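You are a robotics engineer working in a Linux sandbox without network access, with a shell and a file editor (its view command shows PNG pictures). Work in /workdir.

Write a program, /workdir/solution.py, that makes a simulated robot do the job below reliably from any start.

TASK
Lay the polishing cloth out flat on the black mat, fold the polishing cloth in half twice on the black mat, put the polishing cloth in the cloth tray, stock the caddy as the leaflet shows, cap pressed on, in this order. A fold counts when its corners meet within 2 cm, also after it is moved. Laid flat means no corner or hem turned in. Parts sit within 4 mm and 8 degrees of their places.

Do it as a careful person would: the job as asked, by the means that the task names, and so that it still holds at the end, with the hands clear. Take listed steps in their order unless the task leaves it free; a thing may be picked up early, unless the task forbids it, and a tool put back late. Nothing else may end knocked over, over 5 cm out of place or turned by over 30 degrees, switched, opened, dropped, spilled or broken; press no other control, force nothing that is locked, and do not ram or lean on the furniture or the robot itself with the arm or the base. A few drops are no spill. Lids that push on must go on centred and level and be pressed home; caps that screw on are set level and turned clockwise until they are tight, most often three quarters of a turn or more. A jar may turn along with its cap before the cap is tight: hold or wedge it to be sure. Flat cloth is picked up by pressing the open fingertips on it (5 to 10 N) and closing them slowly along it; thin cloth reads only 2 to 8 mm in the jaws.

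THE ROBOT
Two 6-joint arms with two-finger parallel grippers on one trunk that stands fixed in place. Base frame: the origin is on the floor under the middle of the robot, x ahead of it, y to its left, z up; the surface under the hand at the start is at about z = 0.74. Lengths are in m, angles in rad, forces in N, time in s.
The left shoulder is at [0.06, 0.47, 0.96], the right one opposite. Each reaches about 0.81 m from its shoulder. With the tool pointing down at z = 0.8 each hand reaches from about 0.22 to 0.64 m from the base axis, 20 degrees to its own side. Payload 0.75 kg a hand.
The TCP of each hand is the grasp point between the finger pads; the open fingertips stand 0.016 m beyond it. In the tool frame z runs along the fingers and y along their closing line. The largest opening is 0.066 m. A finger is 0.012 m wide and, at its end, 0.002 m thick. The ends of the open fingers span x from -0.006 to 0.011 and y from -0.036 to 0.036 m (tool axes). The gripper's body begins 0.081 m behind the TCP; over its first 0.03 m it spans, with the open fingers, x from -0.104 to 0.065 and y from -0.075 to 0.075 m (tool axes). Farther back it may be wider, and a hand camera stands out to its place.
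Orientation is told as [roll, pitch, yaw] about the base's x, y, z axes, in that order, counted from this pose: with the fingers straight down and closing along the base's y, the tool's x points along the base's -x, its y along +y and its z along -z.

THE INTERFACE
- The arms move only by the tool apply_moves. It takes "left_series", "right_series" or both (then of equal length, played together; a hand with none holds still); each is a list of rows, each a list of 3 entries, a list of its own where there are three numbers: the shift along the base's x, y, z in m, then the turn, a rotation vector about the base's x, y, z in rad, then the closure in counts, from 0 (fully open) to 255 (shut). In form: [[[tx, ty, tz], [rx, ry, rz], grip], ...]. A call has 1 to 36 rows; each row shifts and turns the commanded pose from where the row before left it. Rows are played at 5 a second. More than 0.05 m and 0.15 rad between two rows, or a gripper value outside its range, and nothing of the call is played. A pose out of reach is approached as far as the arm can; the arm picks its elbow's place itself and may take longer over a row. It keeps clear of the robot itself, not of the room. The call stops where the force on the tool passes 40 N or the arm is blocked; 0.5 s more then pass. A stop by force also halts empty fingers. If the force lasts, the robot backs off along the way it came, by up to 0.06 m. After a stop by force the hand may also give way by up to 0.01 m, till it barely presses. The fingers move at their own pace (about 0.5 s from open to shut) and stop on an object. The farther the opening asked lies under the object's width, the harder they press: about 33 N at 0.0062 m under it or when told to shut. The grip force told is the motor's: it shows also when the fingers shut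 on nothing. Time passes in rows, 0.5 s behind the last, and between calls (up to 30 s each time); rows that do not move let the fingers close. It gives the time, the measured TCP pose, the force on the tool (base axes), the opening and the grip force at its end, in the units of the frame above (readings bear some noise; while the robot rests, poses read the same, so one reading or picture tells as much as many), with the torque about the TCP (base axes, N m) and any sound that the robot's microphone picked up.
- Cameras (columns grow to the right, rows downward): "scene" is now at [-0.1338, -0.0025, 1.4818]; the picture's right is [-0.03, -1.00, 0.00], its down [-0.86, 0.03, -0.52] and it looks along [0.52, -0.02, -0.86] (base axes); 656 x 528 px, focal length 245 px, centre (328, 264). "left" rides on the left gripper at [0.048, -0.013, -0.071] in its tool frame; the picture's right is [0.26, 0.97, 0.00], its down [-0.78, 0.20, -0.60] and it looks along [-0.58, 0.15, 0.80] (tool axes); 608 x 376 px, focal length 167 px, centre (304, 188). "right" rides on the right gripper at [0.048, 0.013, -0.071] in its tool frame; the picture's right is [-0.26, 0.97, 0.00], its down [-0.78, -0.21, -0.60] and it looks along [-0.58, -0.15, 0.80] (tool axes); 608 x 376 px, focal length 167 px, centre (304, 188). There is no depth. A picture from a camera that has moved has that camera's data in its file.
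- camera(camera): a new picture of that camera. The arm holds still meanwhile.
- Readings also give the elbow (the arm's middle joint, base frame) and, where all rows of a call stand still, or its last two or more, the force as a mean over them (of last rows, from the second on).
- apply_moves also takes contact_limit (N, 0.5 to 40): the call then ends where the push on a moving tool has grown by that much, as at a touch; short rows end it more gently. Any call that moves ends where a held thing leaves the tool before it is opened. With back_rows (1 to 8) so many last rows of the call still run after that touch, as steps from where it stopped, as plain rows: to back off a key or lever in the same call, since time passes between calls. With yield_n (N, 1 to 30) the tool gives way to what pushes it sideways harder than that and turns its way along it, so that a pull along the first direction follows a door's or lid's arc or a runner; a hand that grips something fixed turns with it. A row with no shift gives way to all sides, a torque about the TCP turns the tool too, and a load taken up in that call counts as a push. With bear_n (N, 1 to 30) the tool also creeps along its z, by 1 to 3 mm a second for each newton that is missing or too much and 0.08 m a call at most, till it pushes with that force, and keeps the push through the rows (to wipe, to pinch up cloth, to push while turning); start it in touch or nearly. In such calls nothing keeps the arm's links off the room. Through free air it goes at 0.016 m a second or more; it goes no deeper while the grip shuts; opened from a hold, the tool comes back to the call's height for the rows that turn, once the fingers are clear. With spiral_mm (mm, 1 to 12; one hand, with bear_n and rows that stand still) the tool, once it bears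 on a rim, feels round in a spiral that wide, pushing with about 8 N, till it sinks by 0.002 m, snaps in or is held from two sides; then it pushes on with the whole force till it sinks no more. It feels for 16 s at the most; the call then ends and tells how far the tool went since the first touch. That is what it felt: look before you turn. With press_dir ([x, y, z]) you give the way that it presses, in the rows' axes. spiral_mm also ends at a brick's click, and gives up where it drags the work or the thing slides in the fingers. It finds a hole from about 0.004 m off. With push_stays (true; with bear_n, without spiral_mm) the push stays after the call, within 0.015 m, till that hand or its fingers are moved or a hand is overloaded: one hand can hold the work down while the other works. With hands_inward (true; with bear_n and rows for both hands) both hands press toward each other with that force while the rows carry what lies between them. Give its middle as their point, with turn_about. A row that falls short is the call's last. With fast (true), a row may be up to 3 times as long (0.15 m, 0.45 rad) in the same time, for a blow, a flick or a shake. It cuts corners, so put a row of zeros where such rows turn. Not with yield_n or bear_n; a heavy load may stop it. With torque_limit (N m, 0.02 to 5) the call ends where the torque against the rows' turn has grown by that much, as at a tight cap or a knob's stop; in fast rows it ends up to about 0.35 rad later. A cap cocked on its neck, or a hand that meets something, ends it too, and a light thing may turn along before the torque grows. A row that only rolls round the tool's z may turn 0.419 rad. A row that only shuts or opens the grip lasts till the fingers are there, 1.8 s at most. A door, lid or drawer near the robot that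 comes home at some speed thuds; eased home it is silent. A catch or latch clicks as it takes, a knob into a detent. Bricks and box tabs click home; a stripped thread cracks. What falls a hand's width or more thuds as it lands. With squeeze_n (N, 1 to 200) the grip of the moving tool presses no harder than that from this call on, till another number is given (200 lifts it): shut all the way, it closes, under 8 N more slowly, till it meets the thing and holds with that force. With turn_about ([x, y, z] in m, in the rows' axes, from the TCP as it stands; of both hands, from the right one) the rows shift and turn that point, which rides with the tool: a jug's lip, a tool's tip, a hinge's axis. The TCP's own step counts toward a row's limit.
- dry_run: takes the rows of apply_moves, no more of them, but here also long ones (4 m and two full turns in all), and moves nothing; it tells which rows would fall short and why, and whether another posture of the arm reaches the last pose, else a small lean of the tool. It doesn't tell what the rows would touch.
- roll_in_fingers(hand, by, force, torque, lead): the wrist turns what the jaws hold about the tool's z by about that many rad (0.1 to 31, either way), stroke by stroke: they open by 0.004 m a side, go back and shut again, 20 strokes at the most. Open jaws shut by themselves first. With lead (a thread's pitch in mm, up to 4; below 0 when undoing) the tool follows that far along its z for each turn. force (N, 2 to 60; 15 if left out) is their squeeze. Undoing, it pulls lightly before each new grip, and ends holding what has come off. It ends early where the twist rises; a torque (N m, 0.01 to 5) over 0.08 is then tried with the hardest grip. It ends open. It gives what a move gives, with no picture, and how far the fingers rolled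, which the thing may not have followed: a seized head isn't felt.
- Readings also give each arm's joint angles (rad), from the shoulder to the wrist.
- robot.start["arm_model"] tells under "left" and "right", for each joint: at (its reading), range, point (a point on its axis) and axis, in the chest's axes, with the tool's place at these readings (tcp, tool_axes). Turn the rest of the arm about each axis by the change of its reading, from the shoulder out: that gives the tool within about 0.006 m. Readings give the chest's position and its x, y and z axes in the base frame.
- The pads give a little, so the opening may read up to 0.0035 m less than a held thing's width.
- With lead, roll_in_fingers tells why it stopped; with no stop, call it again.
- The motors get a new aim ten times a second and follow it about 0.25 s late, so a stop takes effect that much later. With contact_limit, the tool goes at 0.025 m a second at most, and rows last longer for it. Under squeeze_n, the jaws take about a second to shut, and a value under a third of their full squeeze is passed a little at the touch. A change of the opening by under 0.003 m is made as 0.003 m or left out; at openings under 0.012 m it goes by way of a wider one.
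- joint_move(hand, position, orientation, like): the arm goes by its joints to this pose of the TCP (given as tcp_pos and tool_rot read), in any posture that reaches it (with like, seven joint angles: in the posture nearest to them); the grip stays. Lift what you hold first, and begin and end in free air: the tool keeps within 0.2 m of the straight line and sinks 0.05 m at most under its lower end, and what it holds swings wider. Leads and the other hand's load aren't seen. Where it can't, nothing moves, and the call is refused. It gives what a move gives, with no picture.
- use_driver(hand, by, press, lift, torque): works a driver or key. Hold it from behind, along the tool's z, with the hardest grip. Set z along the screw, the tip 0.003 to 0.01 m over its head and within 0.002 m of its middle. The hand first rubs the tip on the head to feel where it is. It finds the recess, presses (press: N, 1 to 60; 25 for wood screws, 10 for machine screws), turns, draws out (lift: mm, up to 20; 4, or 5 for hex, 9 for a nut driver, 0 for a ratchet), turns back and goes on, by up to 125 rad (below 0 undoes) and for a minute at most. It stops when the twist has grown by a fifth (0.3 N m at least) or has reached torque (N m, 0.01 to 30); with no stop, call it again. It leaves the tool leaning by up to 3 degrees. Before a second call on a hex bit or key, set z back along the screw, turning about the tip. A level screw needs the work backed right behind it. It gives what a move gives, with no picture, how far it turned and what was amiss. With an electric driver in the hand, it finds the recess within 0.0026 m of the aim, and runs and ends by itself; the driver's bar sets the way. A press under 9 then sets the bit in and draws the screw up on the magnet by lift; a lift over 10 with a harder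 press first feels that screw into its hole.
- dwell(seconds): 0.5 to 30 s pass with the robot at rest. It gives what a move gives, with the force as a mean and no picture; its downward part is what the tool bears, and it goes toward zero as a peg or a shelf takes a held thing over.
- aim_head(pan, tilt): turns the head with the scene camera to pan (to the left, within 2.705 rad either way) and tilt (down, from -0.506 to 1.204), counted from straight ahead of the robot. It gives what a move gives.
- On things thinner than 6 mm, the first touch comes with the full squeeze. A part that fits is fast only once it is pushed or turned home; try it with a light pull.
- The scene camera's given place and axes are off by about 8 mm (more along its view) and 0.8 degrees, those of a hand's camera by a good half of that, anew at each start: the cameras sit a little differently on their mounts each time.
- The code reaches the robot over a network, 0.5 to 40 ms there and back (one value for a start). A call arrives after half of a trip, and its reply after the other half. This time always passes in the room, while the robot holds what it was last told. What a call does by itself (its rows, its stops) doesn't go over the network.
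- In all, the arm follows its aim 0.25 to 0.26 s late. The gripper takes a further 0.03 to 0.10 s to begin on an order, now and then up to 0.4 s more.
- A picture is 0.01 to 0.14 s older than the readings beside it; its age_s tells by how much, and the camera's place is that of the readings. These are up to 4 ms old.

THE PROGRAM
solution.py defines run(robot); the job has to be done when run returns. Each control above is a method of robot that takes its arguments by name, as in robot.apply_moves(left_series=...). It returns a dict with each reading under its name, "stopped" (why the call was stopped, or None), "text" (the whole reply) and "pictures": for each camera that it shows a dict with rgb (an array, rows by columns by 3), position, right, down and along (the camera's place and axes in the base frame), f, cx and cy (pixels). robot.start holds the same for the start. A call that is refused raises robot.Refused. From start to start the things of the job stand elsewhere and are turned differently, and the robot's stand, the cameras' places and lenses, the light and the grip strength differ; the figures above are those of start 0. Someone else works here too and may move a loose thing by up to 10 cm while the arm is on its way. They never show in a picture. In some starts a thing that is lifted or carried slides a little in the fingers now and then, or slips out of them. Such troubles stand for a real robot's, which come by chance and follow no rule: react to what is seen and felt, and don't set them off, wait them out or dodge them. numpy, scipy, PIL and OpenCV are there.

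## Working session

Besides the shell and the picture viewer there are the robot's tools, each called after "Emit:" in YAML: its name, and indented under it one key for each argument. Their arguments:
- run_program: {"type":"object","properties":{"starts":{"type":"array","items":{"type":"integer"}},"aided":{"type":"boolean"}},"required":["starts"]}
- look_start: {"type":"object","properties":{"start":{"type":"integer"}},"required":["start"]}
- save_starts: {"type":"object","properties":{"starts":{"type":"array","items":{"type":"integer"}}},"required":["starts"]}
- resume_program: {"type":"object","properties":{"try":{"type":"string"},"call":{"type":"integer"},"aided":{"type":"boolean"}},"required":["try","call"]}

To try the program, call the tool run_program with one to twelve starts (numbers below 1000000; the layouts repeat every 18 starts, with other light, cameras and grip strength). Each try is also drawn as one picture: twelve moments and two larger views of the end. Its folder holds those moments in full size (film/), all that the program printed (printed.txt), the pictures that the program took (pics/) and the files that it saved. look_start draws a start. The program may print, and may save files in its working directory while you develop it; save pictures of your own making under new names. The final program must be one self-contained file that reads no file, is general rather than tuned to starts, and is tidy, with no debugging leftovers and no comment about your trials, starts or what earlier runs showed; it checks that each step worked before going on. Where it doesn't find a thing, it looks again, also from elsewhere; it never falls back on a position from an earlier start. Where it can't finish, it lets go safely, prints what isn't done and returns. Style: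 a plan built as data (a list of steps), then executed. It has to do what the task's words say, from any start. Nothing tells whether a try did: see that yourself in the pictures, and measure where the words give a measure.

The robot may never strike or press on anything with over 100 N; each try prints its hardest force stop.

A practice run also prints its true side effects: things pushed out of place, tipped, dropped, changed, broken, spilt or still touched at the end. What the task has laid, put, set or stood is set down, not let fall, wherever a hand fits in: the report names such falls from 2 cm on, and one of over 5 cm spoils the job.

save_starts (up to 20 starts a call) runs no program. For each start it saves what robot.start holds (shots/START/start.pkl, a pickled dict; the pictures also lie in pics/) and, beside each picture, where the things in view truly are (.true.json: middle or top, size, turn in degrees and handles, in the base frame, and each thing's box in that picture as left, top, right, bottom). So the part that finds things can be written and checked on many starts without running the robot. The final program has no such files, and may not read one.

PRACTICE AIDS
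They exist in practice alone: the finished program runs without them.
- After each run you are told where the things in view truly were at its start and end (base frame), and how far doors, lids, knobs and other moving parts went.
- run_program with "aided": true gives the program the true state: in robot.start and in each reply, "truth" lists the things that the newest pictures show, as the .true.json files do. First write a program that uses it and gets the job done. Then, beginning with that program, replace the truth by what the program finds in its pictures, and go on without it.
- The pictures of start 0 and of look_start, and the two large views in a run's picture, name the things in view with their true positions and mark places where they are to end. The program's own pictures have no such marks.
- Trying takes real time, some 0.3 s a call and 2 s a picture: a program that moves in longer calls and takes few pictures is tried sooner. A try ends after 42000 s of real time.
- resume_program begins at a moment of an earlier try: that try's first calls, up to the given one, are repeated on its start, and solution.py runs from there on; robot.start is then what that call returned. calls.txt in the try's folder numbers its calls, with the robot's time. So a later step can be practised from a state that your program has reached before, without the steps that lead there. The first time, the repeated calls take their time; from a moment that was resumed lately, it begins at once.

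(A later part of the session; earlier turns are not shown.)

Emit:
run_program:
  starts: [789,790,791,792,793,794,807,808,809,810,811,812]

```text
start 789: the program ran to its end; ended at 760 s after 496 calls; force stops 0; side effects: none; picture: runs/187_start789/film.png
truly, at the start (base frame, m): polishing cloth middle [0.346, 0.282, 0.74], its own corners [[0.213, 0.46, 0.741], [0.192, 0.161, 0.704], [0.47, 0.111, 0.744], [0.513, 0.411, 0.741]], 100% lying open; black mat top [0.455, -0.05, 0.742], turned -90.0 degrees; cloth tray top [0.393, -0.436, 0.744], turned -88.0 degrees; cleaning caddy middle [0.597, 0.25, 0.756], turned 102.0 degrees; dropper bottle middle [0.652, -0.333, 0.78], turned -154.0 degrees; dust blower middle [0.711, -0.5, 0.797], turned -66.0 degrees; swab tube middle [0.629, -0.405, 0.78], turned 26.0 degrees; dropper cap middle [0.553, -0.335, 0.75], turned 77.0 degrees; cloth tray middle [0.393, -0.436, 0.752], turned -88.0 degrees
truly, at the end (base frame, m): polishing cloth middle [0.392, -0.437, 0.749], its own corners [[0.319, -0.37, 0.75], [0.322, -0.371, 0.745], [0.316, -0.368, 0.747], [0.318, -0.361, 0.749]], 26% lying open; black mat top [0.455, -0.05, 0.742], turned -90.0 degrees; cloth tray top [0.393, -0.436, 0.744], turned -88.0 degrees; cleaning caddy middle [0.597, 0.25, 0.756], turned 102.0 degrees; dropper bottle middle [0.609, 0.198, 0.792], turned -123.0 degrees; dust blower middle [0.596, 0.253, 0.809], turned 8.0 degrees; swab tube middle [0.584, 0.306, 0.792], turned 24.0 degrees; dropper cap middle [0.609, 0.198, 0.826], turned 120.0 degrees; cloth tray middle [0.393, -0.436, 0.752], turned -88.0 degrees
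All done.

start 790: the program ran to its end; ended at 775 s after 517 calls; force stops 0; side effects: none; picture: runs/187_start790/film.png
truly, at the start (base frame, m): polishing cloth middle [0.349, 0.298, 0.741], its own corners [[0.213, 0.473, 0.741], [0.188, 0.173, 0.714], [0.477, 0.131, 0.744], [0.514, 0.428, 0.741]], 100% lying open; black mat top [0.455, -0.05, 0.742], turned -90.0 degrees; cloth tray top [0.378, -0.414, 0.744], turned -90.0 degrees; cleaning caddy middle [0.566, 0.367, 0.756], turned -122.0 degrees; dropper bottle middle [0.564, -0.343, 0.78], turned -120.0 degrees; dust blower middle [0.555, -0.435, 0.797], turned -102.0 degrees; swab tube middle [0.662, -0.397, 0.78], turned -64.0 degrees; dropper cap middle [0.672, -0.5, 0.75], turned 95.0 degrees
truly, at the end (base frame, m): polishing cloth middle [0.377, -0.415, 0.749], its own corners [[0.313, -0.333, 0.749], [0.306, -0.343, 0.745], [0.309, -0.342, 0.747], [0.311, -0.334, 0.748]], 26% lying open; black mat top [0.455, -0.05, 0.742], turned -90.0 degrees; cloth tray top [0.378, -0.414, 0.744], turned -90.0 degrees; cleaning caddy middle [0.566, 0.367, 0.756], turned -122.0 degrees; dropper bottle middle [0.595, 0.411, 0.792], turned -120.0 degrees; dust blower middle [0.565, 0.363, 0.809], turned -58.0 degrees; swab tube middle [0.534, 0.317, 0.792], turned -65.0 degrees; dropper cap middle [0.595, 0.411, 0.826], turned 91.0 degrees; cloth tray middle [0.378, -0.414, 0.752], turned -90.0 degrees
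Looking again for the dropper cap: the dropper cap is not where it was.
All done.

start 791: the program ran to its end; ended at 877 s after 567 calls; force stops 0; side effects: none; picture: runs/187_start791/film.png
truly, at the start (base frame, m): polishing cloth middle [0.363, 0.294, 0.754], its own corners [[0.311, 0.366, 0.741], [0.277, 0.201, 0.745], [0.458, 0.208, 0.755], [0.456, 0.375, 0.741]], 37% lying open; black mat top [0.455, -0.05, 0.742], turned -90.0 degrees; cloth tray top [0.405, -0.427, 0.744], turned -105.0 degrees; cleaning caddy middle [0.559, 0.204, 0.757], turned 107.0 degrees; dropper bottle middle [0.753, -0.406, 0.78], turned -103.0 degrees; dust blower middle [0.599, -0.289, 0.797], turned 49.0 degrees; swab tube middle [0.665, -0.5, 0.78], turned 71.0 degrees; dropper cap middle [0.749, -0.347, 0.75], turned 21.0 degrees; cloth tray middle [0.405, -0.427, 0.752], turned -105.0 degrees
truly, at the end (base frame, m): polishing cloth middle [0.399, -0.428, 0.75], its own corners [[0.343, -0.348, 0.749], [0.353, -0.335, 0.745], [0.353, -0.333, 0.753], [0.35, -0.346, 0.749]], 27% lying open; black mat top [0.455, -0.05, 0.742], turned -90.0 degrees; cloth tray top [0.405, -0.427, 0.744], turned -105.0 degrees; cleaning caddy middle [0.56, 0.206, 0.757], turned 106.0 degrees; dropper bottle middle [0.575, 0.156, 0.794], turned -101.0 degrees; dust blower middle [0.56, 0.211, 0.811], turned 95.0 degrees; swab tube middle [0.545, 0.263, 0.793], turned 70.0 degrees; dropper cap middle [0.575, 0.156, 0.828], turned -73.0 degrees; cloth tray middle [0.405, -0.427, 0.752], turned -105.0 degrees
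All done.

start 792: the program ran to its end; ended at 883 s after 591 calls; force stops 0; side effects: none; picture: runs/187_start792/film.png
truly, at the start (base frame, m): polishing cloth middle [0.363, 0.294, 0.754], its own corners [[0.311, 0.366, 0.741], [0.277, 0.201, 0.745], [0.458, 0.208, 0.755], [0.456, 0.375, 0.741]], 37% lying open; black mat top [0.455, -0.05, 0.742], turned -90.0 degrees; cloth tray top [0.365, -0.395, 0.744], turned -90.0 degrees; cleaning caddy middle [0.516, 0.227, 0.757], turned -81.0 degrees; dropper bottle middle [0.533, -0.288, 0.78], turned 96.0 degrees; dust blower middle [0.644, -0.338, 0.797], turned 45.0 degrees; swab tube middle [0.545, -0.378, 0.78], turned -37.0 degrees; dropper cap middle [0.367, -0.574, 0.75], turned 5.0 degrees; cloth tray middle [0.365, -0.395, 0.752], turned -90.0 degrees
truly, at the end (base frame, m): polishing cloth middle [0.365, -0.4, 0.749], its own corners [[0.292, -0.335, 0.75], [0.301, -0.323, 0.745], [0.297, -0.318, 0.752], [0.298, -0.328, 0.75]], 29% lying open; black mat top [0.455, -0.05, 0.742], turned -90.0 degrees; cloth tray top [0.365, -0.395, 0.744], turned -90.0 degrees; cleaning caddy middle [0.516, 0.226, 0.757], turned -82.0 degrees; dropper bottle middle [0.509, 0.278, 0.792], turned 91.0 degrees; dust blower middle [0.518, 0.222, 0.811], turned 45.0 degrees; swab tube middle [0.525, 0.168, 0.794], turned -38.0 degrees; dropper cap middle [0.509, 0.278, 0.826], turned 63.0 degrees; cloth tray middle [0.365, -0.395, 0.752], turned -90.0 degrees
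Looking again for the dropper cap: a part slipped out of the fingers.
All done.

start 793: the program ran to its end; ended at 1118 s after 753 calls; force stops 0; side effects: none; picture: runs/187_start793/film.png
truly, at the start (base frame, m): polishing cloth middle [0.363, 0.262, 0.742], its own corners [[0.219, 0.43, 0.741], [0.197, 0.129, 0.738], [0.5, 0.102, 0.744], [0.522, 0.401, 0.741]], 100% lying open; black mat top [0.455, -0.05, 0.742], turned -90.0 degrees; cloth tray top [0.397, -0.404, 0.744], turned -90.0 degrees; cleaning caddy middle [0.551, 0.267, 0.756], turned -114.0 degrees; dropper bottle middle [0.555, -0.472, 0.78], turned 18.0 degrees; dust blower middle [0.697, -0.512, 0.797], turned 58.0 degrees; swab tube middle [0.541, -0.601, 0.78], turned 134.0 degrees; dropper cap middle [0.569, -0.357, 0.75], turned -67.0 degrees; cloth tray middle [0.397, -0.404, 0.752], turned -90.0 degrees
truly, at the end (base frame, m): polishing cloth middle [0.392, -0.403, 0.749], its own corners [[0.317, -0.328, 0.749], [0.322, -0.333, 0.745], [0.322, -0.332, 0.747], [0.324, -0.325, 0.749]], 25% lying open; black mat top [0.455, -0.05, 0.742], turned -90.0 degrees; cloth tray top [0.397, -0.404, 0.744], turned -90.0 degrees; cleaning caddy middle [0.548, 0.266, 0.756], turned -112.0 degrees; dropper bottle middle [0.582, 0.41, 0.756], turned 126.0 degrees; dust blower middle [0.546, 0.262, 0.809], turned 120.0 degrees; swab tube middle [0.525, 0.213, 0.792], turned -170.0 degrees; dropper cap middle [0.569, -0.357, 0.75], turned -67.0 degrees; cloth tray middle [0.397, -0.404, 0.752], turned -90.0 degrees
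Looking again for the dropper bottle: the dropper bottle is not where it was.
Looking again for the dropper bottle: the dropper bottle is not where it was.
Looking again for the dropper bottle: the dropper bottle is not where it was.
Looking again for the dropper bottle: the dropper bottle is not where it was.
Looking again for the dropper bottle: the dropper bottle is not where it was.
Looking again for the dropper bottle: the dropper bottle is not where it was.
Looking again for the dropper bottle: the dropper bottle is not where it was.
Looking again for the dropper bottle: the dropper bottle is not where it was.
Looking again for the dropper bottle: the dropper bottle is not where it was.
Looking again for the dropper bottle: the dropper bottle is not where it was.
Could not put the dropper bottle in the caddy: the dropper bottle is not in its place.
Not done: put the dropper bottle in the caddy; press the cap on.

start 794: the program ran to its end; ended at 1523 s after 966 calls; force stops 0; side effects: none; picture: runs/187_start794/film.png
truly, at the start (base frame, m): polishing cloth middle [0.363, 0.294, 0.754], its own corners [[0.311, 0.366, 0.741], [0.277, 0.201, 0.745], [0.458, 0.208, 0.755], [0.456, 0.375, 0.741]], 37% lying open; black mat top [0.455, -0.05, 0.742], turned -90.0 degrees; cloth tray top [0.396, -0.436, 0.744], turned -90.0 degrees; cleaning caddy middle [0.557, 0.181, 0.757], turned -103.0 degrees; dropper bottle middle [0.67, -0.318, 0.78], turned 177.0 degrees; dust blower middle [0.609, -0.573, 0.797], turned 76.0 degrees; swab tube middle [0.404, -0.581, 0.78], turned -71.0 degrees; dropper cap middle [0.636, -0.372, 0.75], turned -178.0 degrees; cloth tray middle [0.396, -0.436, 0.752], turned -90.0 degrees
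truly, at the end (base frame, m): polishing cloth middle [0.399, -0.43, 0.75], its own corners [[0.331, -0.358, 0.75], [0.328, -0.36, 0.745], [0.327, -0.357, 0.747], [0.33, -0.357, 0.749]], 26% lying open; black mat top [0.455, -0.05, 0.742], turned -90.0 degrees; cloth tray top [0.396, -0.436, 0.744], turned -90.0 degrees; cleaning caddy middle [0.559, 0.182, 0.757], turned -104.0 degrees; dropper bottle middle [0.572, 0.234, 0.792], turned 178.0 degrees; dust blower middle [0.558, 0.179, 0.811], turned 165.0 degrees; swab tube middle [0.545, 0.127, 0.795], turned -39.0 degrees; dropper cap middle [0.572, 0.234, 0.826], turned 155.0 degrees; cloth tray middle [0.396, -0.436, 0.752], turned -90.0 degrees
Could not keep the folds true in the tray: the cloth's corners do not meet.
All done.

start 807: the program ran to its end; ended at 818 s after 524 calls; force stops 0; side effects: none; picture: runs/187_start807/film.png
truly, at the start (base frame, m): polishing cloth middle [0.346, 0.282, 0.74], its own corners [[0.213, 0.46, 0.741], [0.192, 0.161, 0.704], [0.47, 0.111, 0.744], [0.513, 0.411, 0.741]], 100% lying open; black mat top [0.455, -0.05, 0.742], turned -90.0 degrees; cloth tray top [0.393, -0.436, 0.744], turned -88.0 degrees; cleaning caddy middle [0.597, 0.25, 0.756], turned 102.0 degrees; dropper bottle middle [0.652, -0.333, 0.78], turned -154.0 degrees; dust blower middle [0.711, -0.5, 0.797], turned -66.0 degrees; swab tube middle [0.629, -0.405, 0.78], turned 26.0 degrees; dropper cap middle [0.553, -0.335, 0.75], turned 77.0 degrees; cloth tray middle [0.393, -0.436, 0.752], turned -88.0 degrees
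truly, at the end (base frame, m): polishing cloth middle [0.396, -0.429, 0.749], its own corners [[0.324, -0.356, 0.75], [0.326, -0.355, 0.745], [0.324, -0.354, 0.748], [0.333, -0.357, 0.749]], 26% lying open; black mat top [0.455, -0.05, 0.742], turned -90.0 degrees; cloth tray top [0.393, -0.436, 0.744], turned -88.0 degrees; cleaning caddy middle [0.597, 0.25, 0.756], turned 102.0 degrees; dropper bottle middle [0.609, 0.198, 0.792], turned -122.0 degrees; dust blower middle [0.596, 0.254, 0.809], turned 10.0 degrees; swab tube middle [0.584, 0.306, 0.792], turned 25.0 degrees; dropper cap middle [0.609, 0.198, 0.826], turned 120.0 degrees; cloth tray middle [0.393, -0.436, 0.752], turned -88.0 degrees
All done.

start 808: the program ran to its end; ended at 768 s after 509 calls; force stops 0; side effects: none; picture: runs/187_start808/film.png
truly, at the start (base frame, m): polishing cloth middle [0.349, 0.298, 0.741], its own corners [[0.213, 0.473, 0.741], [0.188, 0.173, 0.714], [0.477, 0.131, 0.744], [0.514, 0.428, 0.741]], 100% lying open; black mat top [0.455, -0.05, 0.742], turned -90.0 degrees; cloth tray top [0.378, -0.414, 0.744], turned -90.0 degrees; cleaning caddy middle [0.566, 0.367, 0.756], turned -122.0 degrees; dropper bottle middle [0.564, -0.343, 0.78], turned -120.0 degrees; dust blower middle [0.555, -0.435, 0.797], turned -102.0 degrees; swab tube middle [0.662, -0.397, 0.78], turned -64.0 degrees; dropper cap middle [0.672, -0.5, 0.75], turned 95.0 degrees; cloth tray middle [0.378, -0.414, 0.752], turned -90.0 degrees
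truly, at the end (base frame, m): polishing cloth middle [0.377, -0.409, 0.749], its own corners [[0.308, -0.338, 0.75], [0.304, -0.336, 0.745], [0.306, -0.335, 0.747], [0.305, -0.339, 0.749]], 27% lying open; black mat top [0.455, -0.05, 0.742], turned -90.0 degrees; cloth tray top [0.378, -0.414, 0.744], turned -90.0 degrees; cleaning caddy middle [0.564, 0.369, 0.756], turned -121.0 degrees; dropper bottle middle [0.591, 0.414, 0.792], turned -119.0 degrees; dust blower middle [0.56, 0.366, 0.811], turned -57.0 degrees; swab tube middle [0.533, 0.319, 0.792], turned -64.0 degrees; dropper cap middle [0.591, 0.414, 0.826], turned 144.0 degrees; cloth tray middle [0.378, -0.414, 0.752], turned -90.0 degrees
All done.

start 809: the program ran to its end; ended at 899 s after 592 calls; force stops 0; side effects: none; picture: runs/187_start809/film.png
truly, at the start (base frame, m): polishing cloth middle [0.363, 0.294, 0.754], its own corners [[0.311, 0.366, 0.741], [0.277, 0.201, 0.745], [0.458, 0.208, 0.755], [0.456, 0.375, 0.741]], 37% lying open; black mat top [0.455, -0.05, 0.742], turned -90.0 degrees; cloth tray top [0.405, -0.427, 0.744], turned -105.0 degrees; cleaning caddy middle [0.559, 0.204, 0.757], turned 107.0 degrees; dropper bottle middle [0.753, -0.406, 0.78], turned -103.0 degrees; dust blower middle [0.599, -0.289, 0.797], turned 49.0 degrees; swab tube middle [0.665, -0.5, 0.78], turned 71.0 degrees; dropper cap middle [0.749, -0.347, 0.75], turned 21.0 degrees; cloth tray middle [0.405, -0.427, 0.752], turned -105.0 degrees
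truly, at the end (base frame, m): polishing cloth middle [0.4, -0.433, 0.749], its own corners [[0.344, -0.349, 0.75], [0.358, -0.339, 0.745], [0.358, -0.336, 0.752], [0.353, -0.349, 0.75]], 27% lying open; black mat top [0.455, -0.05, 0.742], turned -90.0 degrees; cloth tray top [0.405, -0.427, 0.744], turned -105.0 degrees; cleaning caddy middle [0.559, 0.204, 0.757], turned 105.0 degrees; dropper bottle middle [0.574, 0.154, 0.794], turned -112.0 degrees; dust blower middle [0.558, 0.21, 0.811], turned 91.0 degrees; swab tube middle [0.543, 0.26, 0.793], turned 86.0 degrees; dropper cap middle [0.573, 0.155, 0.828], turned 120.0 degrees; cloth tray middle [0.405, -0.427, 0.752], turned -105.0 degrees
All done.

start 810: the program ran to its end; ended at 857 s after 576 calls; force stops 0; side effects: none; picture: runs/187_start810/film.png
truly, at the start (base frame, m): polishing cloth middle [0.363, 0.294, 0.754], its own corners [[0.311, 0.366, 0.741], [0.277, 0.201, 0.745], [0.458, 0.208, 0.755], [0.456, 0.375, 0.741]], 37% lying open; black mat top [0.455, -0.05, 0.742], turned -90.0 degrees; cloth tray top [0.365, -0.395, 0.744], turned -90.0 degrees; cleaning caddy middle [0.516, 0.227, 0.757], turned -81.0 degrees; dropper bottle middle [0.533, -0.288, 0.78], turned 96.0 degrees; dust blower middle [0.644, -0.338, 0.797], turned 45.0 degrees; swab tube middle [0.545, -0.378, 0.78], turned -37.0 degrees; dropper cap middle [0.367, -0.574, 0.75], turned 5.0 degrees; cloth tray middle [0.365, -0.395, 0.752], turned -90.0 degrees
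truly, at the end (base frame, m): polishing cloth middle [0.37, -0.392, 0.749], its own corners [[0.306, -0.31, 0.751], [0.308, -0.313, 0.745], [0.307, -0.311, 0.748], [0.311, -0.312, 0.749]], 27% lying open; black mat top [0.455, -0.05, 0.742], turned -90.0 degrees; cloth tray top [0.365, -0.395, 0.744], turned -90.0 degrees; cleaning caddy middle [0.515, 0.228, 0.757], turned -75.0 degrees; dropper bottle middle [0.502, 0.28, 0.792], turned 94.0 degrees; dust blower middle [0.517, 0.224, 0.811], turned 60.0 degrees; swab tube middle [0.53, 0.173, 0.794], turned -22.0 degrees; dropper cap middle [0.502, 0.28, 0.826], turned 179.0 degrees; cloth tray middle [0.365, -0.395, 0.752], turned -90.0 degrees
Could not put the caddy back: the caddy is not where it was.
All done.

start 811: the program ran to its end; ended at 780 s after 510 calls; force stops 0; side effects: none; picture: runs/187_start811/film.png
truly, at the start (base frame, m): polishing cloth middle [0.363, 0.262, 0.742], its own corners [[0.219, 0.43, 0.741], [0.197, 0.129, 0.738], [0.5, 0.102, 0.744], [0.522, 0.401, 0.741]], 100% lying open; black mat top [0.455, -0.05, 0.742], turned -90.0 degrees; cloth tray top [0.397, -0.404, 0.744], turned -90.0 degrees; cleaning caddy middle [0.551, 0.267, 0.756], turned -114.0 degrees; dropper bottle middle [0.555, -0.472, 0.78], turned 18.0 degrees; dust blower middle [0.697, -0.512, 0.797], turned 58.0 degrees; swab tube middle [0.541, -0.601, 0.78], turned 134.0 degrees; dropper cap middle [0.569, -0.357, 0.75], turned -67.0 degrees; cloth tray middle [0.397, -0.404, 0.752], turned -90.0 degrees
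truly, at the end (base frame, m): polishing cloth middle [0.397, -0.404, 0.749], its own corners [[0.328, -0.333, 0.75], [0.334, -0.321, 0.745], [0.334, -0.318, 0.748], [0.339, -0.33, 0.749]], 27% lying open; black mat top [0.455, -0.05, 0.742], turned -90.0 degrees; cloth tray top [0.397, -0.404, 0.744], turned -90.0 degrees; cleaning caddy middle [0.551, 0.267, 0.756], turned -114.0 degrees; dropper bottle middle [0.572, 0.316, 0.792], turned 19.0 degrees; dust blower middle [0.55, 0.264, 0.809], turned 104.0 degrees; swab tube middle [0.527, 0.215, 0.792], turned -166.0 degrees; dropper cap middle [0.572, 0.316, 0.826], turned 0.0 degrees; cloth tray middle [0.397, -0.404, 0.752], turned -90.0 degrees
All done.

start 812: the program ran to its end; ended at 940 s after 611 calls; force stops 0; side effects: none; picture: runs/187_start812/film.png
truly, at the start (base frame, m): polishing cloth middle [0.363, 0.294, 0.754], its own corners [[0.311, 0.366, 0.741], [0.277, 0.201, 0.745], [0.458, 0.208, 0.755], [0.456, 0.375, 0.741]], 37% lying open; black mat top [0.455, -0.05, 0.742], turned -90.0 degrees; cloth tray top [0.396, -0.436, 0.744], turned -90.0 degrees; cleaning caddy middle [0.557, 0.181, 0.757], turned -103.0 degrees; dropper bottle middle [0.67, -0.318, 0.78], turned 177.0 degrees; dust blower middle [0.609, -0.573, 0.797], turned 76.0 degrees; swab tube middle [0.404, -0.581, 0.78], turned -71.0 degrees; dropper cap middle [0.636, -0.372, 0.75], turned -178.0 degrees; cloth tray middle [0.396, -0.436, 0.752], turned -90.0 degrees
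truly, at the end (base frame, m): polishing cloth middle [0.404, -0.429, 0.75], its own corners [[0.336, -0.353, 0.752], [0.338, -0.352, 0.745], [0.338, -0.352, 0.749], [0.339, -0.355, 0.75]], 26% lying open; black mat top [0.455, -0.05, 0.742], turned -90.0 degrees; cloth tray top [0.396, -0.436, 0.744], turned -90.0 degrees; cleaning caddy middle [0.559, 0.183, 0.757], turned -104.0 degrees; dropper bottle middle [0.571, 0.235, 0.792], turned 173.0 degrees; dust blower middle [0.559, 0.181, 0.811], turned -119.0 degrees; swab tube middle [0.546, 0.127, 0.795], turned -34.0 degrees; dropper cap middle [0.571, 0.236, 0.826], turned 162.0 degrees; cloth tray middle [0.396, -0.436, 0.752], turned -90.0 degrees
All done.
```

```bash
cd /workdir; ls runs/187_start793/pics | grep png | sed -n 42,200p | tr '\n' ' '; echo; sed -n 325,400p runs/187_start793/calls.txt | cut -c1-130
```

```text
301_scene.png 305_right.png 308_scene.png 312_left.png 317_right.png 336_left.png 356_scene.png 360_left.png 364_left.png 367_scene.png 371_left.png 376_right.png 380_right.png 384_right.png 390_left.png 394_left.png 398_left.png 403_left.png 407_scene.png 411_left.png 416_right.png 420_right.png 424_right.png 430_left.png 434_left.png 438_left.png 441_scene.png 445_left.png 450_right.png 454_right.png 458_right.png 464_left.png 468_left.png 472_left.png 475_scene.png 479_left.png 484_right.png 488_right.png 492_right.png 497_left.png 502_left.png 506_left.png 509_scene.png 513_left.png 518_right.png 522_right.png 526_right.png 531_left.png 535_left.png 540_left.png 543_scene.png 547_left.png 552_right.png 556_right.png 560_right.png 565_left.png 569_left.png 574_left.png 577_scene.png 581_left.png 586_right.png 590_right.png 594_right.png 599_left.png 603_left.png 608_left.png 611_scene.png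 615_left.png 620_right.png 624_right.png 628_right.png 633_left.png 637_left.png 641_left.png 645_scene.png 649_left.png 654_right.png 658_right.png 662_right.png 667_left.png 671_left.png 675_left.png 680_scene.png 684_left.png 689_right.png 706_left.png 725_scene.png 729_left.png 731_scene.png 735_left.png 740_right.png 757_left.png 777_scene.png 781_left.png 785_left.png 802_left.png 
325 481.3 s camera
326 482.6 s apply_moves
327 485.5 s apply_moves
328 485.6 s camera
329 489.3 s apply_moves
330 490.2 s apply_moves
331 491.2 s dwell
332 491.3 s camera
333 494.4 s apply_moves
334 497.1 s apply_moves
335 498.1 s apply_moves
336 499.1 s dwell
337 499.2 s camera
338 500.8 s apply_moves
339 502.0 s apply_moves
340 503.0 s dwell
341 503.1 s camera
342 506.0 s apply_moves
343 507.0 s apply_moves
344 508.0 s dwell
345 508.1 s camera
346 511.1 s apply_moves
347 514.5 s apply_moves
348 515.4 s apply_moves
349 516.5 s dwell
350 516.5 s camera
351 518.6 s apply_moves
352 519.6 s apply_moves
353 520.6 s dwell
354 520.7 s camera
355 525.1 s apply_moves
356 526.7 s apply_moves
357 527.7 s dwell
358 527.8 s camera
359 529.7 s apply_moves
360 530.9 s apply_moves
361 532.7 s apply_moves
362 533.7 s dwell
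363 533.8 s camera
364 535.1 s apply_moves
365 538.7 s apply_moves
366 538.7 s camera
367 542.6 s apply_moves
368 543.6 s apply_moves
369 544.6 s dwell
370 544.6 s camera
371 547.9 s apply_moves
372 550.6 s apply_moves
373 551.6 s apply_moves
374 552.6 s dwell
375 552.7 s camera
376 554.4 s apply_moves
377 555.8 s apply_moves
378 556.8 s dwell
379 556.9 s camera
380 559.8 s apply_moves
381 560.8 s apply_moves
382 561.8 s dwell
383 561.9 s camera
384 565.0 s apply_moves
385 568.3 s apply_moves
386 569.2 s apply_moves
387 570.3 s dwell
388 570.3 s camera
389 572.4 s apply_moves
390 573.4 s apply_moves
391 574.4 s dwell
392 574.4 s camera
393 578.5 s apply_moves
394 580.0 s apply_moves
395 581.1 s dwell
396 581.1 s camera
397 582.6 s apply_moves
398 586.2 s apply_moves
399 586.2 s camera
400 590.0 s apply_moves
```

```bash
cd /workdir && cat dev/src/60_stock.py
```

```text
# ---------------------------------------------------------------- stocking the caddy

# Where the hands look for a thing that the head does not see.
LOOKOUTS = (("right", 0.58, -0.42), ("right", 0.42, -0.52), ("right", 0.42, -0.12), ("left", 0.48, 0.08),
            ("left", 0.52, 0.33), ("right", 0.72, -0.42))
CAP_FORCES = 12.0, 21.0, 30.0


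def floor_at(job, point):
    tray, yaw = job.tray
    if np.abs((point - tray) @ rot_z(yaw))[:2].max() < TRAY_SIDE / 2 - 0.005:
        return TRAY_FLOOR
    return MAT_TOP if job.room.mat_margin(point) > 0 else TABLE


def spot_part(job, view, kind, near=None):
    """A loose part in a picture: anywhere on the table, or else near a place."""
    room = job.room

    def allowed(point):
        if near is not None:
            return apart(point, near) < 0.03
        return (room.near < point[0] < room.far and room.right < point[1] < room.left
                and apart(point, view.place) < 1.8 * (view.place[2] - TABLE)
                and box_gaps(point[None], *job.leaflet)[0] > 0
                and all(apart(point, job.caddy.seat(done).foot) > 0.03 for done in job.stocked))

    return find_part(view, kind, lambda point: floor_at(job, point), allowed)


def look_at(job, arm, point, yaw, height=CLEAR_HEIGHT):
    """A picture of a point, taken between the open fingers with their tips at this height."""
    arm.grip = 0
    for lean in np.arange(0.0, 0.9, 0.1):
        axes = turn(lean * np.cross(heading(arm.outward(point)), UP)) @ tool_axes(yaw)
        ray = axes @ [-0.25, 0.0, 1.0]
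        camera = point + ray * (height + (axes @ (arm.mount[0] - FINGERTIP))[2] - point[2]) / ray[2]
        pose = camera - axes @ arm.mount[0], axes
        if arm.strain(pose) < 1.2:
            return job.look_from(arm, pose)
    raise Failed(f"a place is out of the {arm.name} arm's reach")


def take_stock(job):
    """Finds the tray, the leaflet, the loose parts and roughly the caddy in the head's picture."""
    view = job.overview()
    job.find_tray(view)
    job.leaflet = find_leaflet(view, job.room)
    loose = {kind: spot_part(job, view, kind) for kind in KINDS if kind not in job.stocked}
    job.parts = {kind: part for kind, part in loose.items() if part}
    return rough_caddy(view, job.room)


def lookout_views(job, hands=HANDS):
    """Pictures of the table from the hands, taken one by one as they are asked for."""
    for hand, x, y in LOOKOUTS:
        if hand in hands:
            arm, point = job.rig.arms[hand], np.array([x, y, TABLE])
            yield look_at(job, arm, point, arm.outward(point), TABLE + 0.2)


def measure_caddy(job, rough, kind):
    """Measures the caddy with the left hand's camera, a part's well best, and gives the picture."""
    arm = job.rig.left
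    elsewhere = (rough_caddy(view, job.room) for view in lookout_views(job, ["left"]))
    for guess in filter(None, itertools.chain([rough, job.caddy], elsewhere)):
        outward = arm.outward(guess.middle)
        for spin in (0.0, 0.6, -0.6):
            yaw = outward + wrap(2 * (guess.yaw + np.pi / 2 - outward)) / 2 + spin
            view = look_at(job, arm, guess.middle + WELL_RIM * UP, yaw)
            caddy, score = fit_caddy(view, guess, job.stocked, BOTTLE if kind is CAP else kind)
            probe_caddy(job, view, caddy, score)  # DBG
            if score > 0.45:
                job.caddy = caddy
                job.parts.update({done: caddy.seat(done) for done in job.stocked})
                return view
    raise Failed("the caddy is not in view")


def is_seated(job, kind):
    view = measure_caddy(job, take_stock(job), kind)
    seat = job.caddy.seat(kind)
    seen = find_part(view, kind, lambda _: seat.foot[2], lambda point: apart(point, seat.foot) < 0.02, False)
    probe_seat(job, view, seat, seen)  # DBG
    return seen is not None and apart(seen.foot, seat.foot) < 0.0045


def search(job, kind):
    for view in lookout_views(job):
        if part := spot_part(job, view, kind):
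            return part
    raise Failed(f"the {kind.name} is not in view")


def reversed_part(part):
    return Part(part.kind, part.at(part.kind.height), -part.axis)


def find_open_end(job, cap):
    """Looks at a lying cap from both ends, and gives it with its foot at the open one."""
    arm, evidence = job.rig.left, 0.0
    for way in (-1, 1):
        yaw = arm.outward(cap.foot)
        axes = tool_axes(yaw + 0.75 * wrap(bearing(-way * cap.axis) - yaw))
        middle = cap.at(CAP.height / 2)
        view = job.look_from(arm, arm.within_reach(at_height(middle + 0.05 * way * cap.axis, TABLE + 0.045), axes))
        seen = spot_part(job, view, CAP, middle)
        if seen is None or seen.upright:
            raise Failed("the cap is not where it was")
        cap = seen if seen.axis @ cap.axis > 0 else reversed_part(seen)
        evidence += hollowness(view, cap)
        probe_cap(job, view, cap, evidence)  # DBG
    if abs(evidence) < 0.12:
        raise Failed("the cap's open end is not in view")
    return cap if evidence > 0 else reversed_part(cap)


def pick(job, move):
    """Looks at the part from just above, grips it, and gives its place in the tool's frame;
    None where it needs a new plan."""
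    rig, arm, part = job.rig, move.arm, move.part
    kind, grip = part.kind, part.at(part.kind.grip_height)
    top = part.at(kind.height)[2] if part.upright else grip[2] + kind.radius
    arm.grip = closure(opening_for(kind))
    view = job.look_from(arm, raised(move.pick, min(top, grip[2] + 0.04) + 0.03))
    seen = spot_part(job, view, kind, grip)
    probe_seen(job, view, kind, seen)  # DBG
    if seen is None:
        raise Failed(f"the {kind.name} is not where it was")
    job.parts[kind] = seen = reversed_part(seen) if kind is CAP and seen.axis @ part.axis < -0.5 else seen
    if apart(seen.at(kind.grip_height), grip) > 0.008 or seen.axis @ part.axis < np.cos(0.2):
        return None
    axes = turn(np.cross(part.axis, seen.axis)) @ move.pick[1]
    pose = seen.at(kind.grip_height) - axes @ GRIP_POINT, axes
    if rig.follow({arm: [(pose[0] + 0.015 * UP, axes), pose]}, 0.012):
        raise Failed("a hand struck something")
    rig.settle({arm: pose}, 0.001, 3)
    rig.stand({arm: [255] * 8}, squeeze_n=kind.squeeze)
    place, axes = arm.pose
    axis = seen.axis @ axes
    by_ends = abs(axis[1]) > 0.7
    if not 0.7 < arm.width / (kind.height if by_ends else 2 * kind.radius) < 1.15:
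        let_go(rig, arm)
        raise Failed(f"the {kind.name} is not in the fingers")
    axis = unit(axis * ([0, 1, 0] if by_ends else [1, 0, 1]))
    return Part(kind, (seen.at(kind.grip_height) - place) @ axes * [1, 0, 1] - kind.grip_height * axis, axis)


def pose_for(held, goal, axes):
    """The tool's pose near `axes` that puts the held part at the goal."""
    if goal.upright:
        axes = turn(np.cross(axes @ held.axis, UP)) @ axes
    height = 0.0 if goal.upright else held.kind.grip_height
    return goal.at(height) - axes @ held.at(height), axes


class Slipped(Failed):
    """A part has left the fingers."""


def haul(rig, arm, poses, pace):
    """Moves a gripped part through the poses."""
    width = arm.width
    stopped = rig.follow({arm: poses}, pace)
    if arm.width < 0.6 * width or "left the tool" in (stopped or ""):
        raise Slipped("a part slipped out of the fingers")
    if stopped:
        raise Failed("a hand struck something")


def let_go(rig, arm):
    rig.stand({arm: [closure(min(OPENING, arm.width + 0.012))] * 3})
    rig.follow({arm: [(arm.place + 0.03 * UP, arm.pose[1])]}, 0.015)


def set_down(job, arm, held, pose):
    haul(job.rig, arm, [(pose[0] + 0.008 * UP, pose[1])], 0.015)
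    haul(job.rig, arm, [(pose[0] - 0.001 * UP, pose[1])], 0.004)
    probe_held(job, arm, held, 'down')  # DBG


def hover(rig, arm, pose, height):
    above = pose[0] + height * UP, pose[1]
    haul(rig, arm, [above], 0.012)
    rig.settle({arm: above}, 0.0005, 4)


def insert(job, arm, held, pose):
    """Lowers a part into its well, feeling round for it where the rim is in the way."""
    rig, depth = job.rig, entry_depth(held.kind)
    hover(rig, arm, pose, depth + 0.004)
    probe_held(job, arm, held, 'above', True)  # DBG
    haul(rig, arm, [(pose[0] + (depth - 0.009) * UP, pose[1])], 0.004)
    if (arm.place - pose[0])[2] > depth - 0.003:
        note('SPIRAL', mm(arm.place - pose[0] - depth * UP))  # DBG
        rig.stand({arm: [arm.grip] * 10}, bear_n=4, spiral_mm=5, press_dir=[0, 0, -1])
    haul(rig, arm, [(at_height(arm.place, pose[0][2] - 0.001), pose[1])], 0.006)
    probe_held(job, arm, held, 'in', True)  # DBG
    if (arm.place - pose[0])[2] > depth / 2:
        raise Failed(f"the {held.kind.name} does not go into its well")


def press_home(rig, arm, offset, snaps):
    """Presses harder and harder; tells whether more than so many snaps have been heard."""
    for force in CAP_FORCES:
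        rig.press([arm], force, offset)
        if rig.snaps > snaps:
            break
    rig.ease([arm])
    return rig.snaps > snaps


def put_cap_on(job, arm, held, pose):
    rig, snaps = job.rig, job.rig.snaps
    hover(rig, arm, pose, entry_depth(CAP) + 0.004)
    probe_held(job, arm, held, 'above', True)  # DBG
    haul(rig, arm, [(pose[0] - 0.002 * UP, pose[1])], 0.005)
    if (arm.place - pose[0])[2] > 0.011 and rig.snaps == snaps:
        raise Failed("the cap does not go over the nozzle")
    job.cap_pressed = press_home(rig, arm, GRIP_POINT, snaps)


def press_loose_cap(job):
    """Presses a cap that sits loose on the bottle with the shut fingertips."""
    arm, top = job.rig.left, job.caddy.seat(CAP).at(CAP.height)
    arm.grip = 255
    pose = arm.within_reach(top + 0.006 * UP, tool_axes(arm.outward(top)))
    job.approach(arm, pose)
    job.rig.settle({arm: pose})
    press_home(job.rig, arm, FINGERTIP, job.rig.snaps)
    job.cap_pressed = True


def bring(job, move, finish):
    """Carries a part along its planned way, and back where it cannot be left at the end. Tells whether it moved."""
    rig, arm = job.rig, move.arm
    held = pick(job, move)
    if held is None:
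        return False
    level = move.route[0][0][2]
    try:
        haul(rig, arm, [(at_height(arm.place, level), arm.pose[1])], 0.015)
        haul(rig, arm, move.route[1:], 0.025)
        finish(job, arm, held, pose_for(held, move.goal, move.place[1]))
    except Slipped:
        raise
    except Failed:
        rig.ease([arm])
        haul(rig, arm, [(at_height(arm.place, level), arm.pose[1])], 0.015)
        nearest = int(np.argmin([apart(place, arm.place) for place, _ in move.route]))
        haul(rig, arm, move.route[nearest::-1], 0.025)
        set_down(job, arm, held, pose_for(held, move.part, move.pick[1]))
        raise
    finally:
        let_go(rig, arm)
    job.parts[held.kind] = move.goal
    return True


def roll_aside(job, part):
    """Rolls a lying part under the shut fingertips, away from what leaves the jaws no room."""
    kind = part.kind
    if part.upright:
        raise Failed(f"no hand can take the {kind.name} where it stands")
    arm, axes, away = plan_roll(job, part)
    arm.grip = 0
    view = job.look_from(arm, tip_pose(part.ridge + 0.035 * UP + 0.015 * away, axes))
    seen = spot_part(job, view, kind, part.at(kind.grip_height))
    probe_roll(job, kind, seen, axes)  # DBG
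    if seen is None or seen.upright:
        raise Failed(f"the {kind.name} is not where it was")
    job.rig.open_to([arm], 0.004)
    slide(job.rig, {arm: [tip_pose(seen.ridge + gone * kind.radius * away, axes) for gone in ROLL]})


def next_move(job, kind):
    """The way into the caddy where the left hand can take it, or else to the mat between the arms,
    and how it ends; None for both where no hand can take the part."""
    rig, part = job.rig, job.parts[kind]
    if kind is CAP and not part.upright and any(apart(part.foot, goal.foot) < 0.04 and abs(part.axis @ goal.axis) > 0.9
                                                for goal in relay_goals(job, kind, True)):
        job.parts[kind] = part = find_open_end(job, part)
        if move := plan_move(job, rig.left, part, [job.caddy.seat(kind)], entry_depth(kind)):
            return move, put_cap_on
    if kind is not CAP and part.upright:
        if move := plan_move(job, rig.left, part, [job.caddy.seat(kind)], entry_depth(kind)):
            return move, insert
    arms = sorted(rig.arms.values(), key=lambda arm: apart(arm.shoulder, part.foot))
    for lying, arm in itertools.product((True,) if kind is CAP else (False, True), arms):
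        if move := plan_move(job, arm, part, relay_goals(job, kind, lying)):
            return move, set_down
    return None, None


def stock(job, kind):
    """Puts one part in its place, and looks that it sits there."""
    for attempt in range(11):
        try:
            if is_seated(job, kind):
                if kind is not CAP or job.cap_pressed:
                    job.stocked.append(kind)
                    return
                press_loose_cap(job)
                continue
            if kind not in job.parts or attempt % 3 == 2:
                job.parts[kind] = search(job, kind)
            for _ in range(5):
                move, finish = next_move(job, kind)
                if move is None:
                    roll_aside(job, job.parts[kind])
                if move is None or bring(job, move, finish) and finish is not set_down:
                    break
        except Failed as trouble:
            print(f"Looking again for the {kind.name}: {trouble}.")
    raise Failed(f"the {kind.name} is not in its place")


def right_blower(job):
    """The rubber bulb may cling to its well at a slant; lifted a little and let go, it stands up."""
    rig, arm = job.rig, job.rig.left
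    for _ in range(4):
        view = measure_caddy(job, None, BLOWER)
        seat = job.caddy.seat(BLOWER)
        note('nozzle', mm(nozzle_offset(view, seat)))  # DBG
        if nozzle_offset(view, seat) < 0.004:
            return
        grips = sum(grips_on(arm, seat, Clutter(job, BLOWER), OPENING).values(), [])
        if not grips:
            break
        _, pose = min(grips, key=first_item)
        job.approach(arm, pose)
        rig.settle({arm: pose})
        rig.stand({arm: [255] * 8}, squeeze_n=BLOWER.squeeze)
        hover(rig, arm, pose, 0.002)
        let_go(rig, arm)
    raise Failed("the dust blower leans in its well")
```

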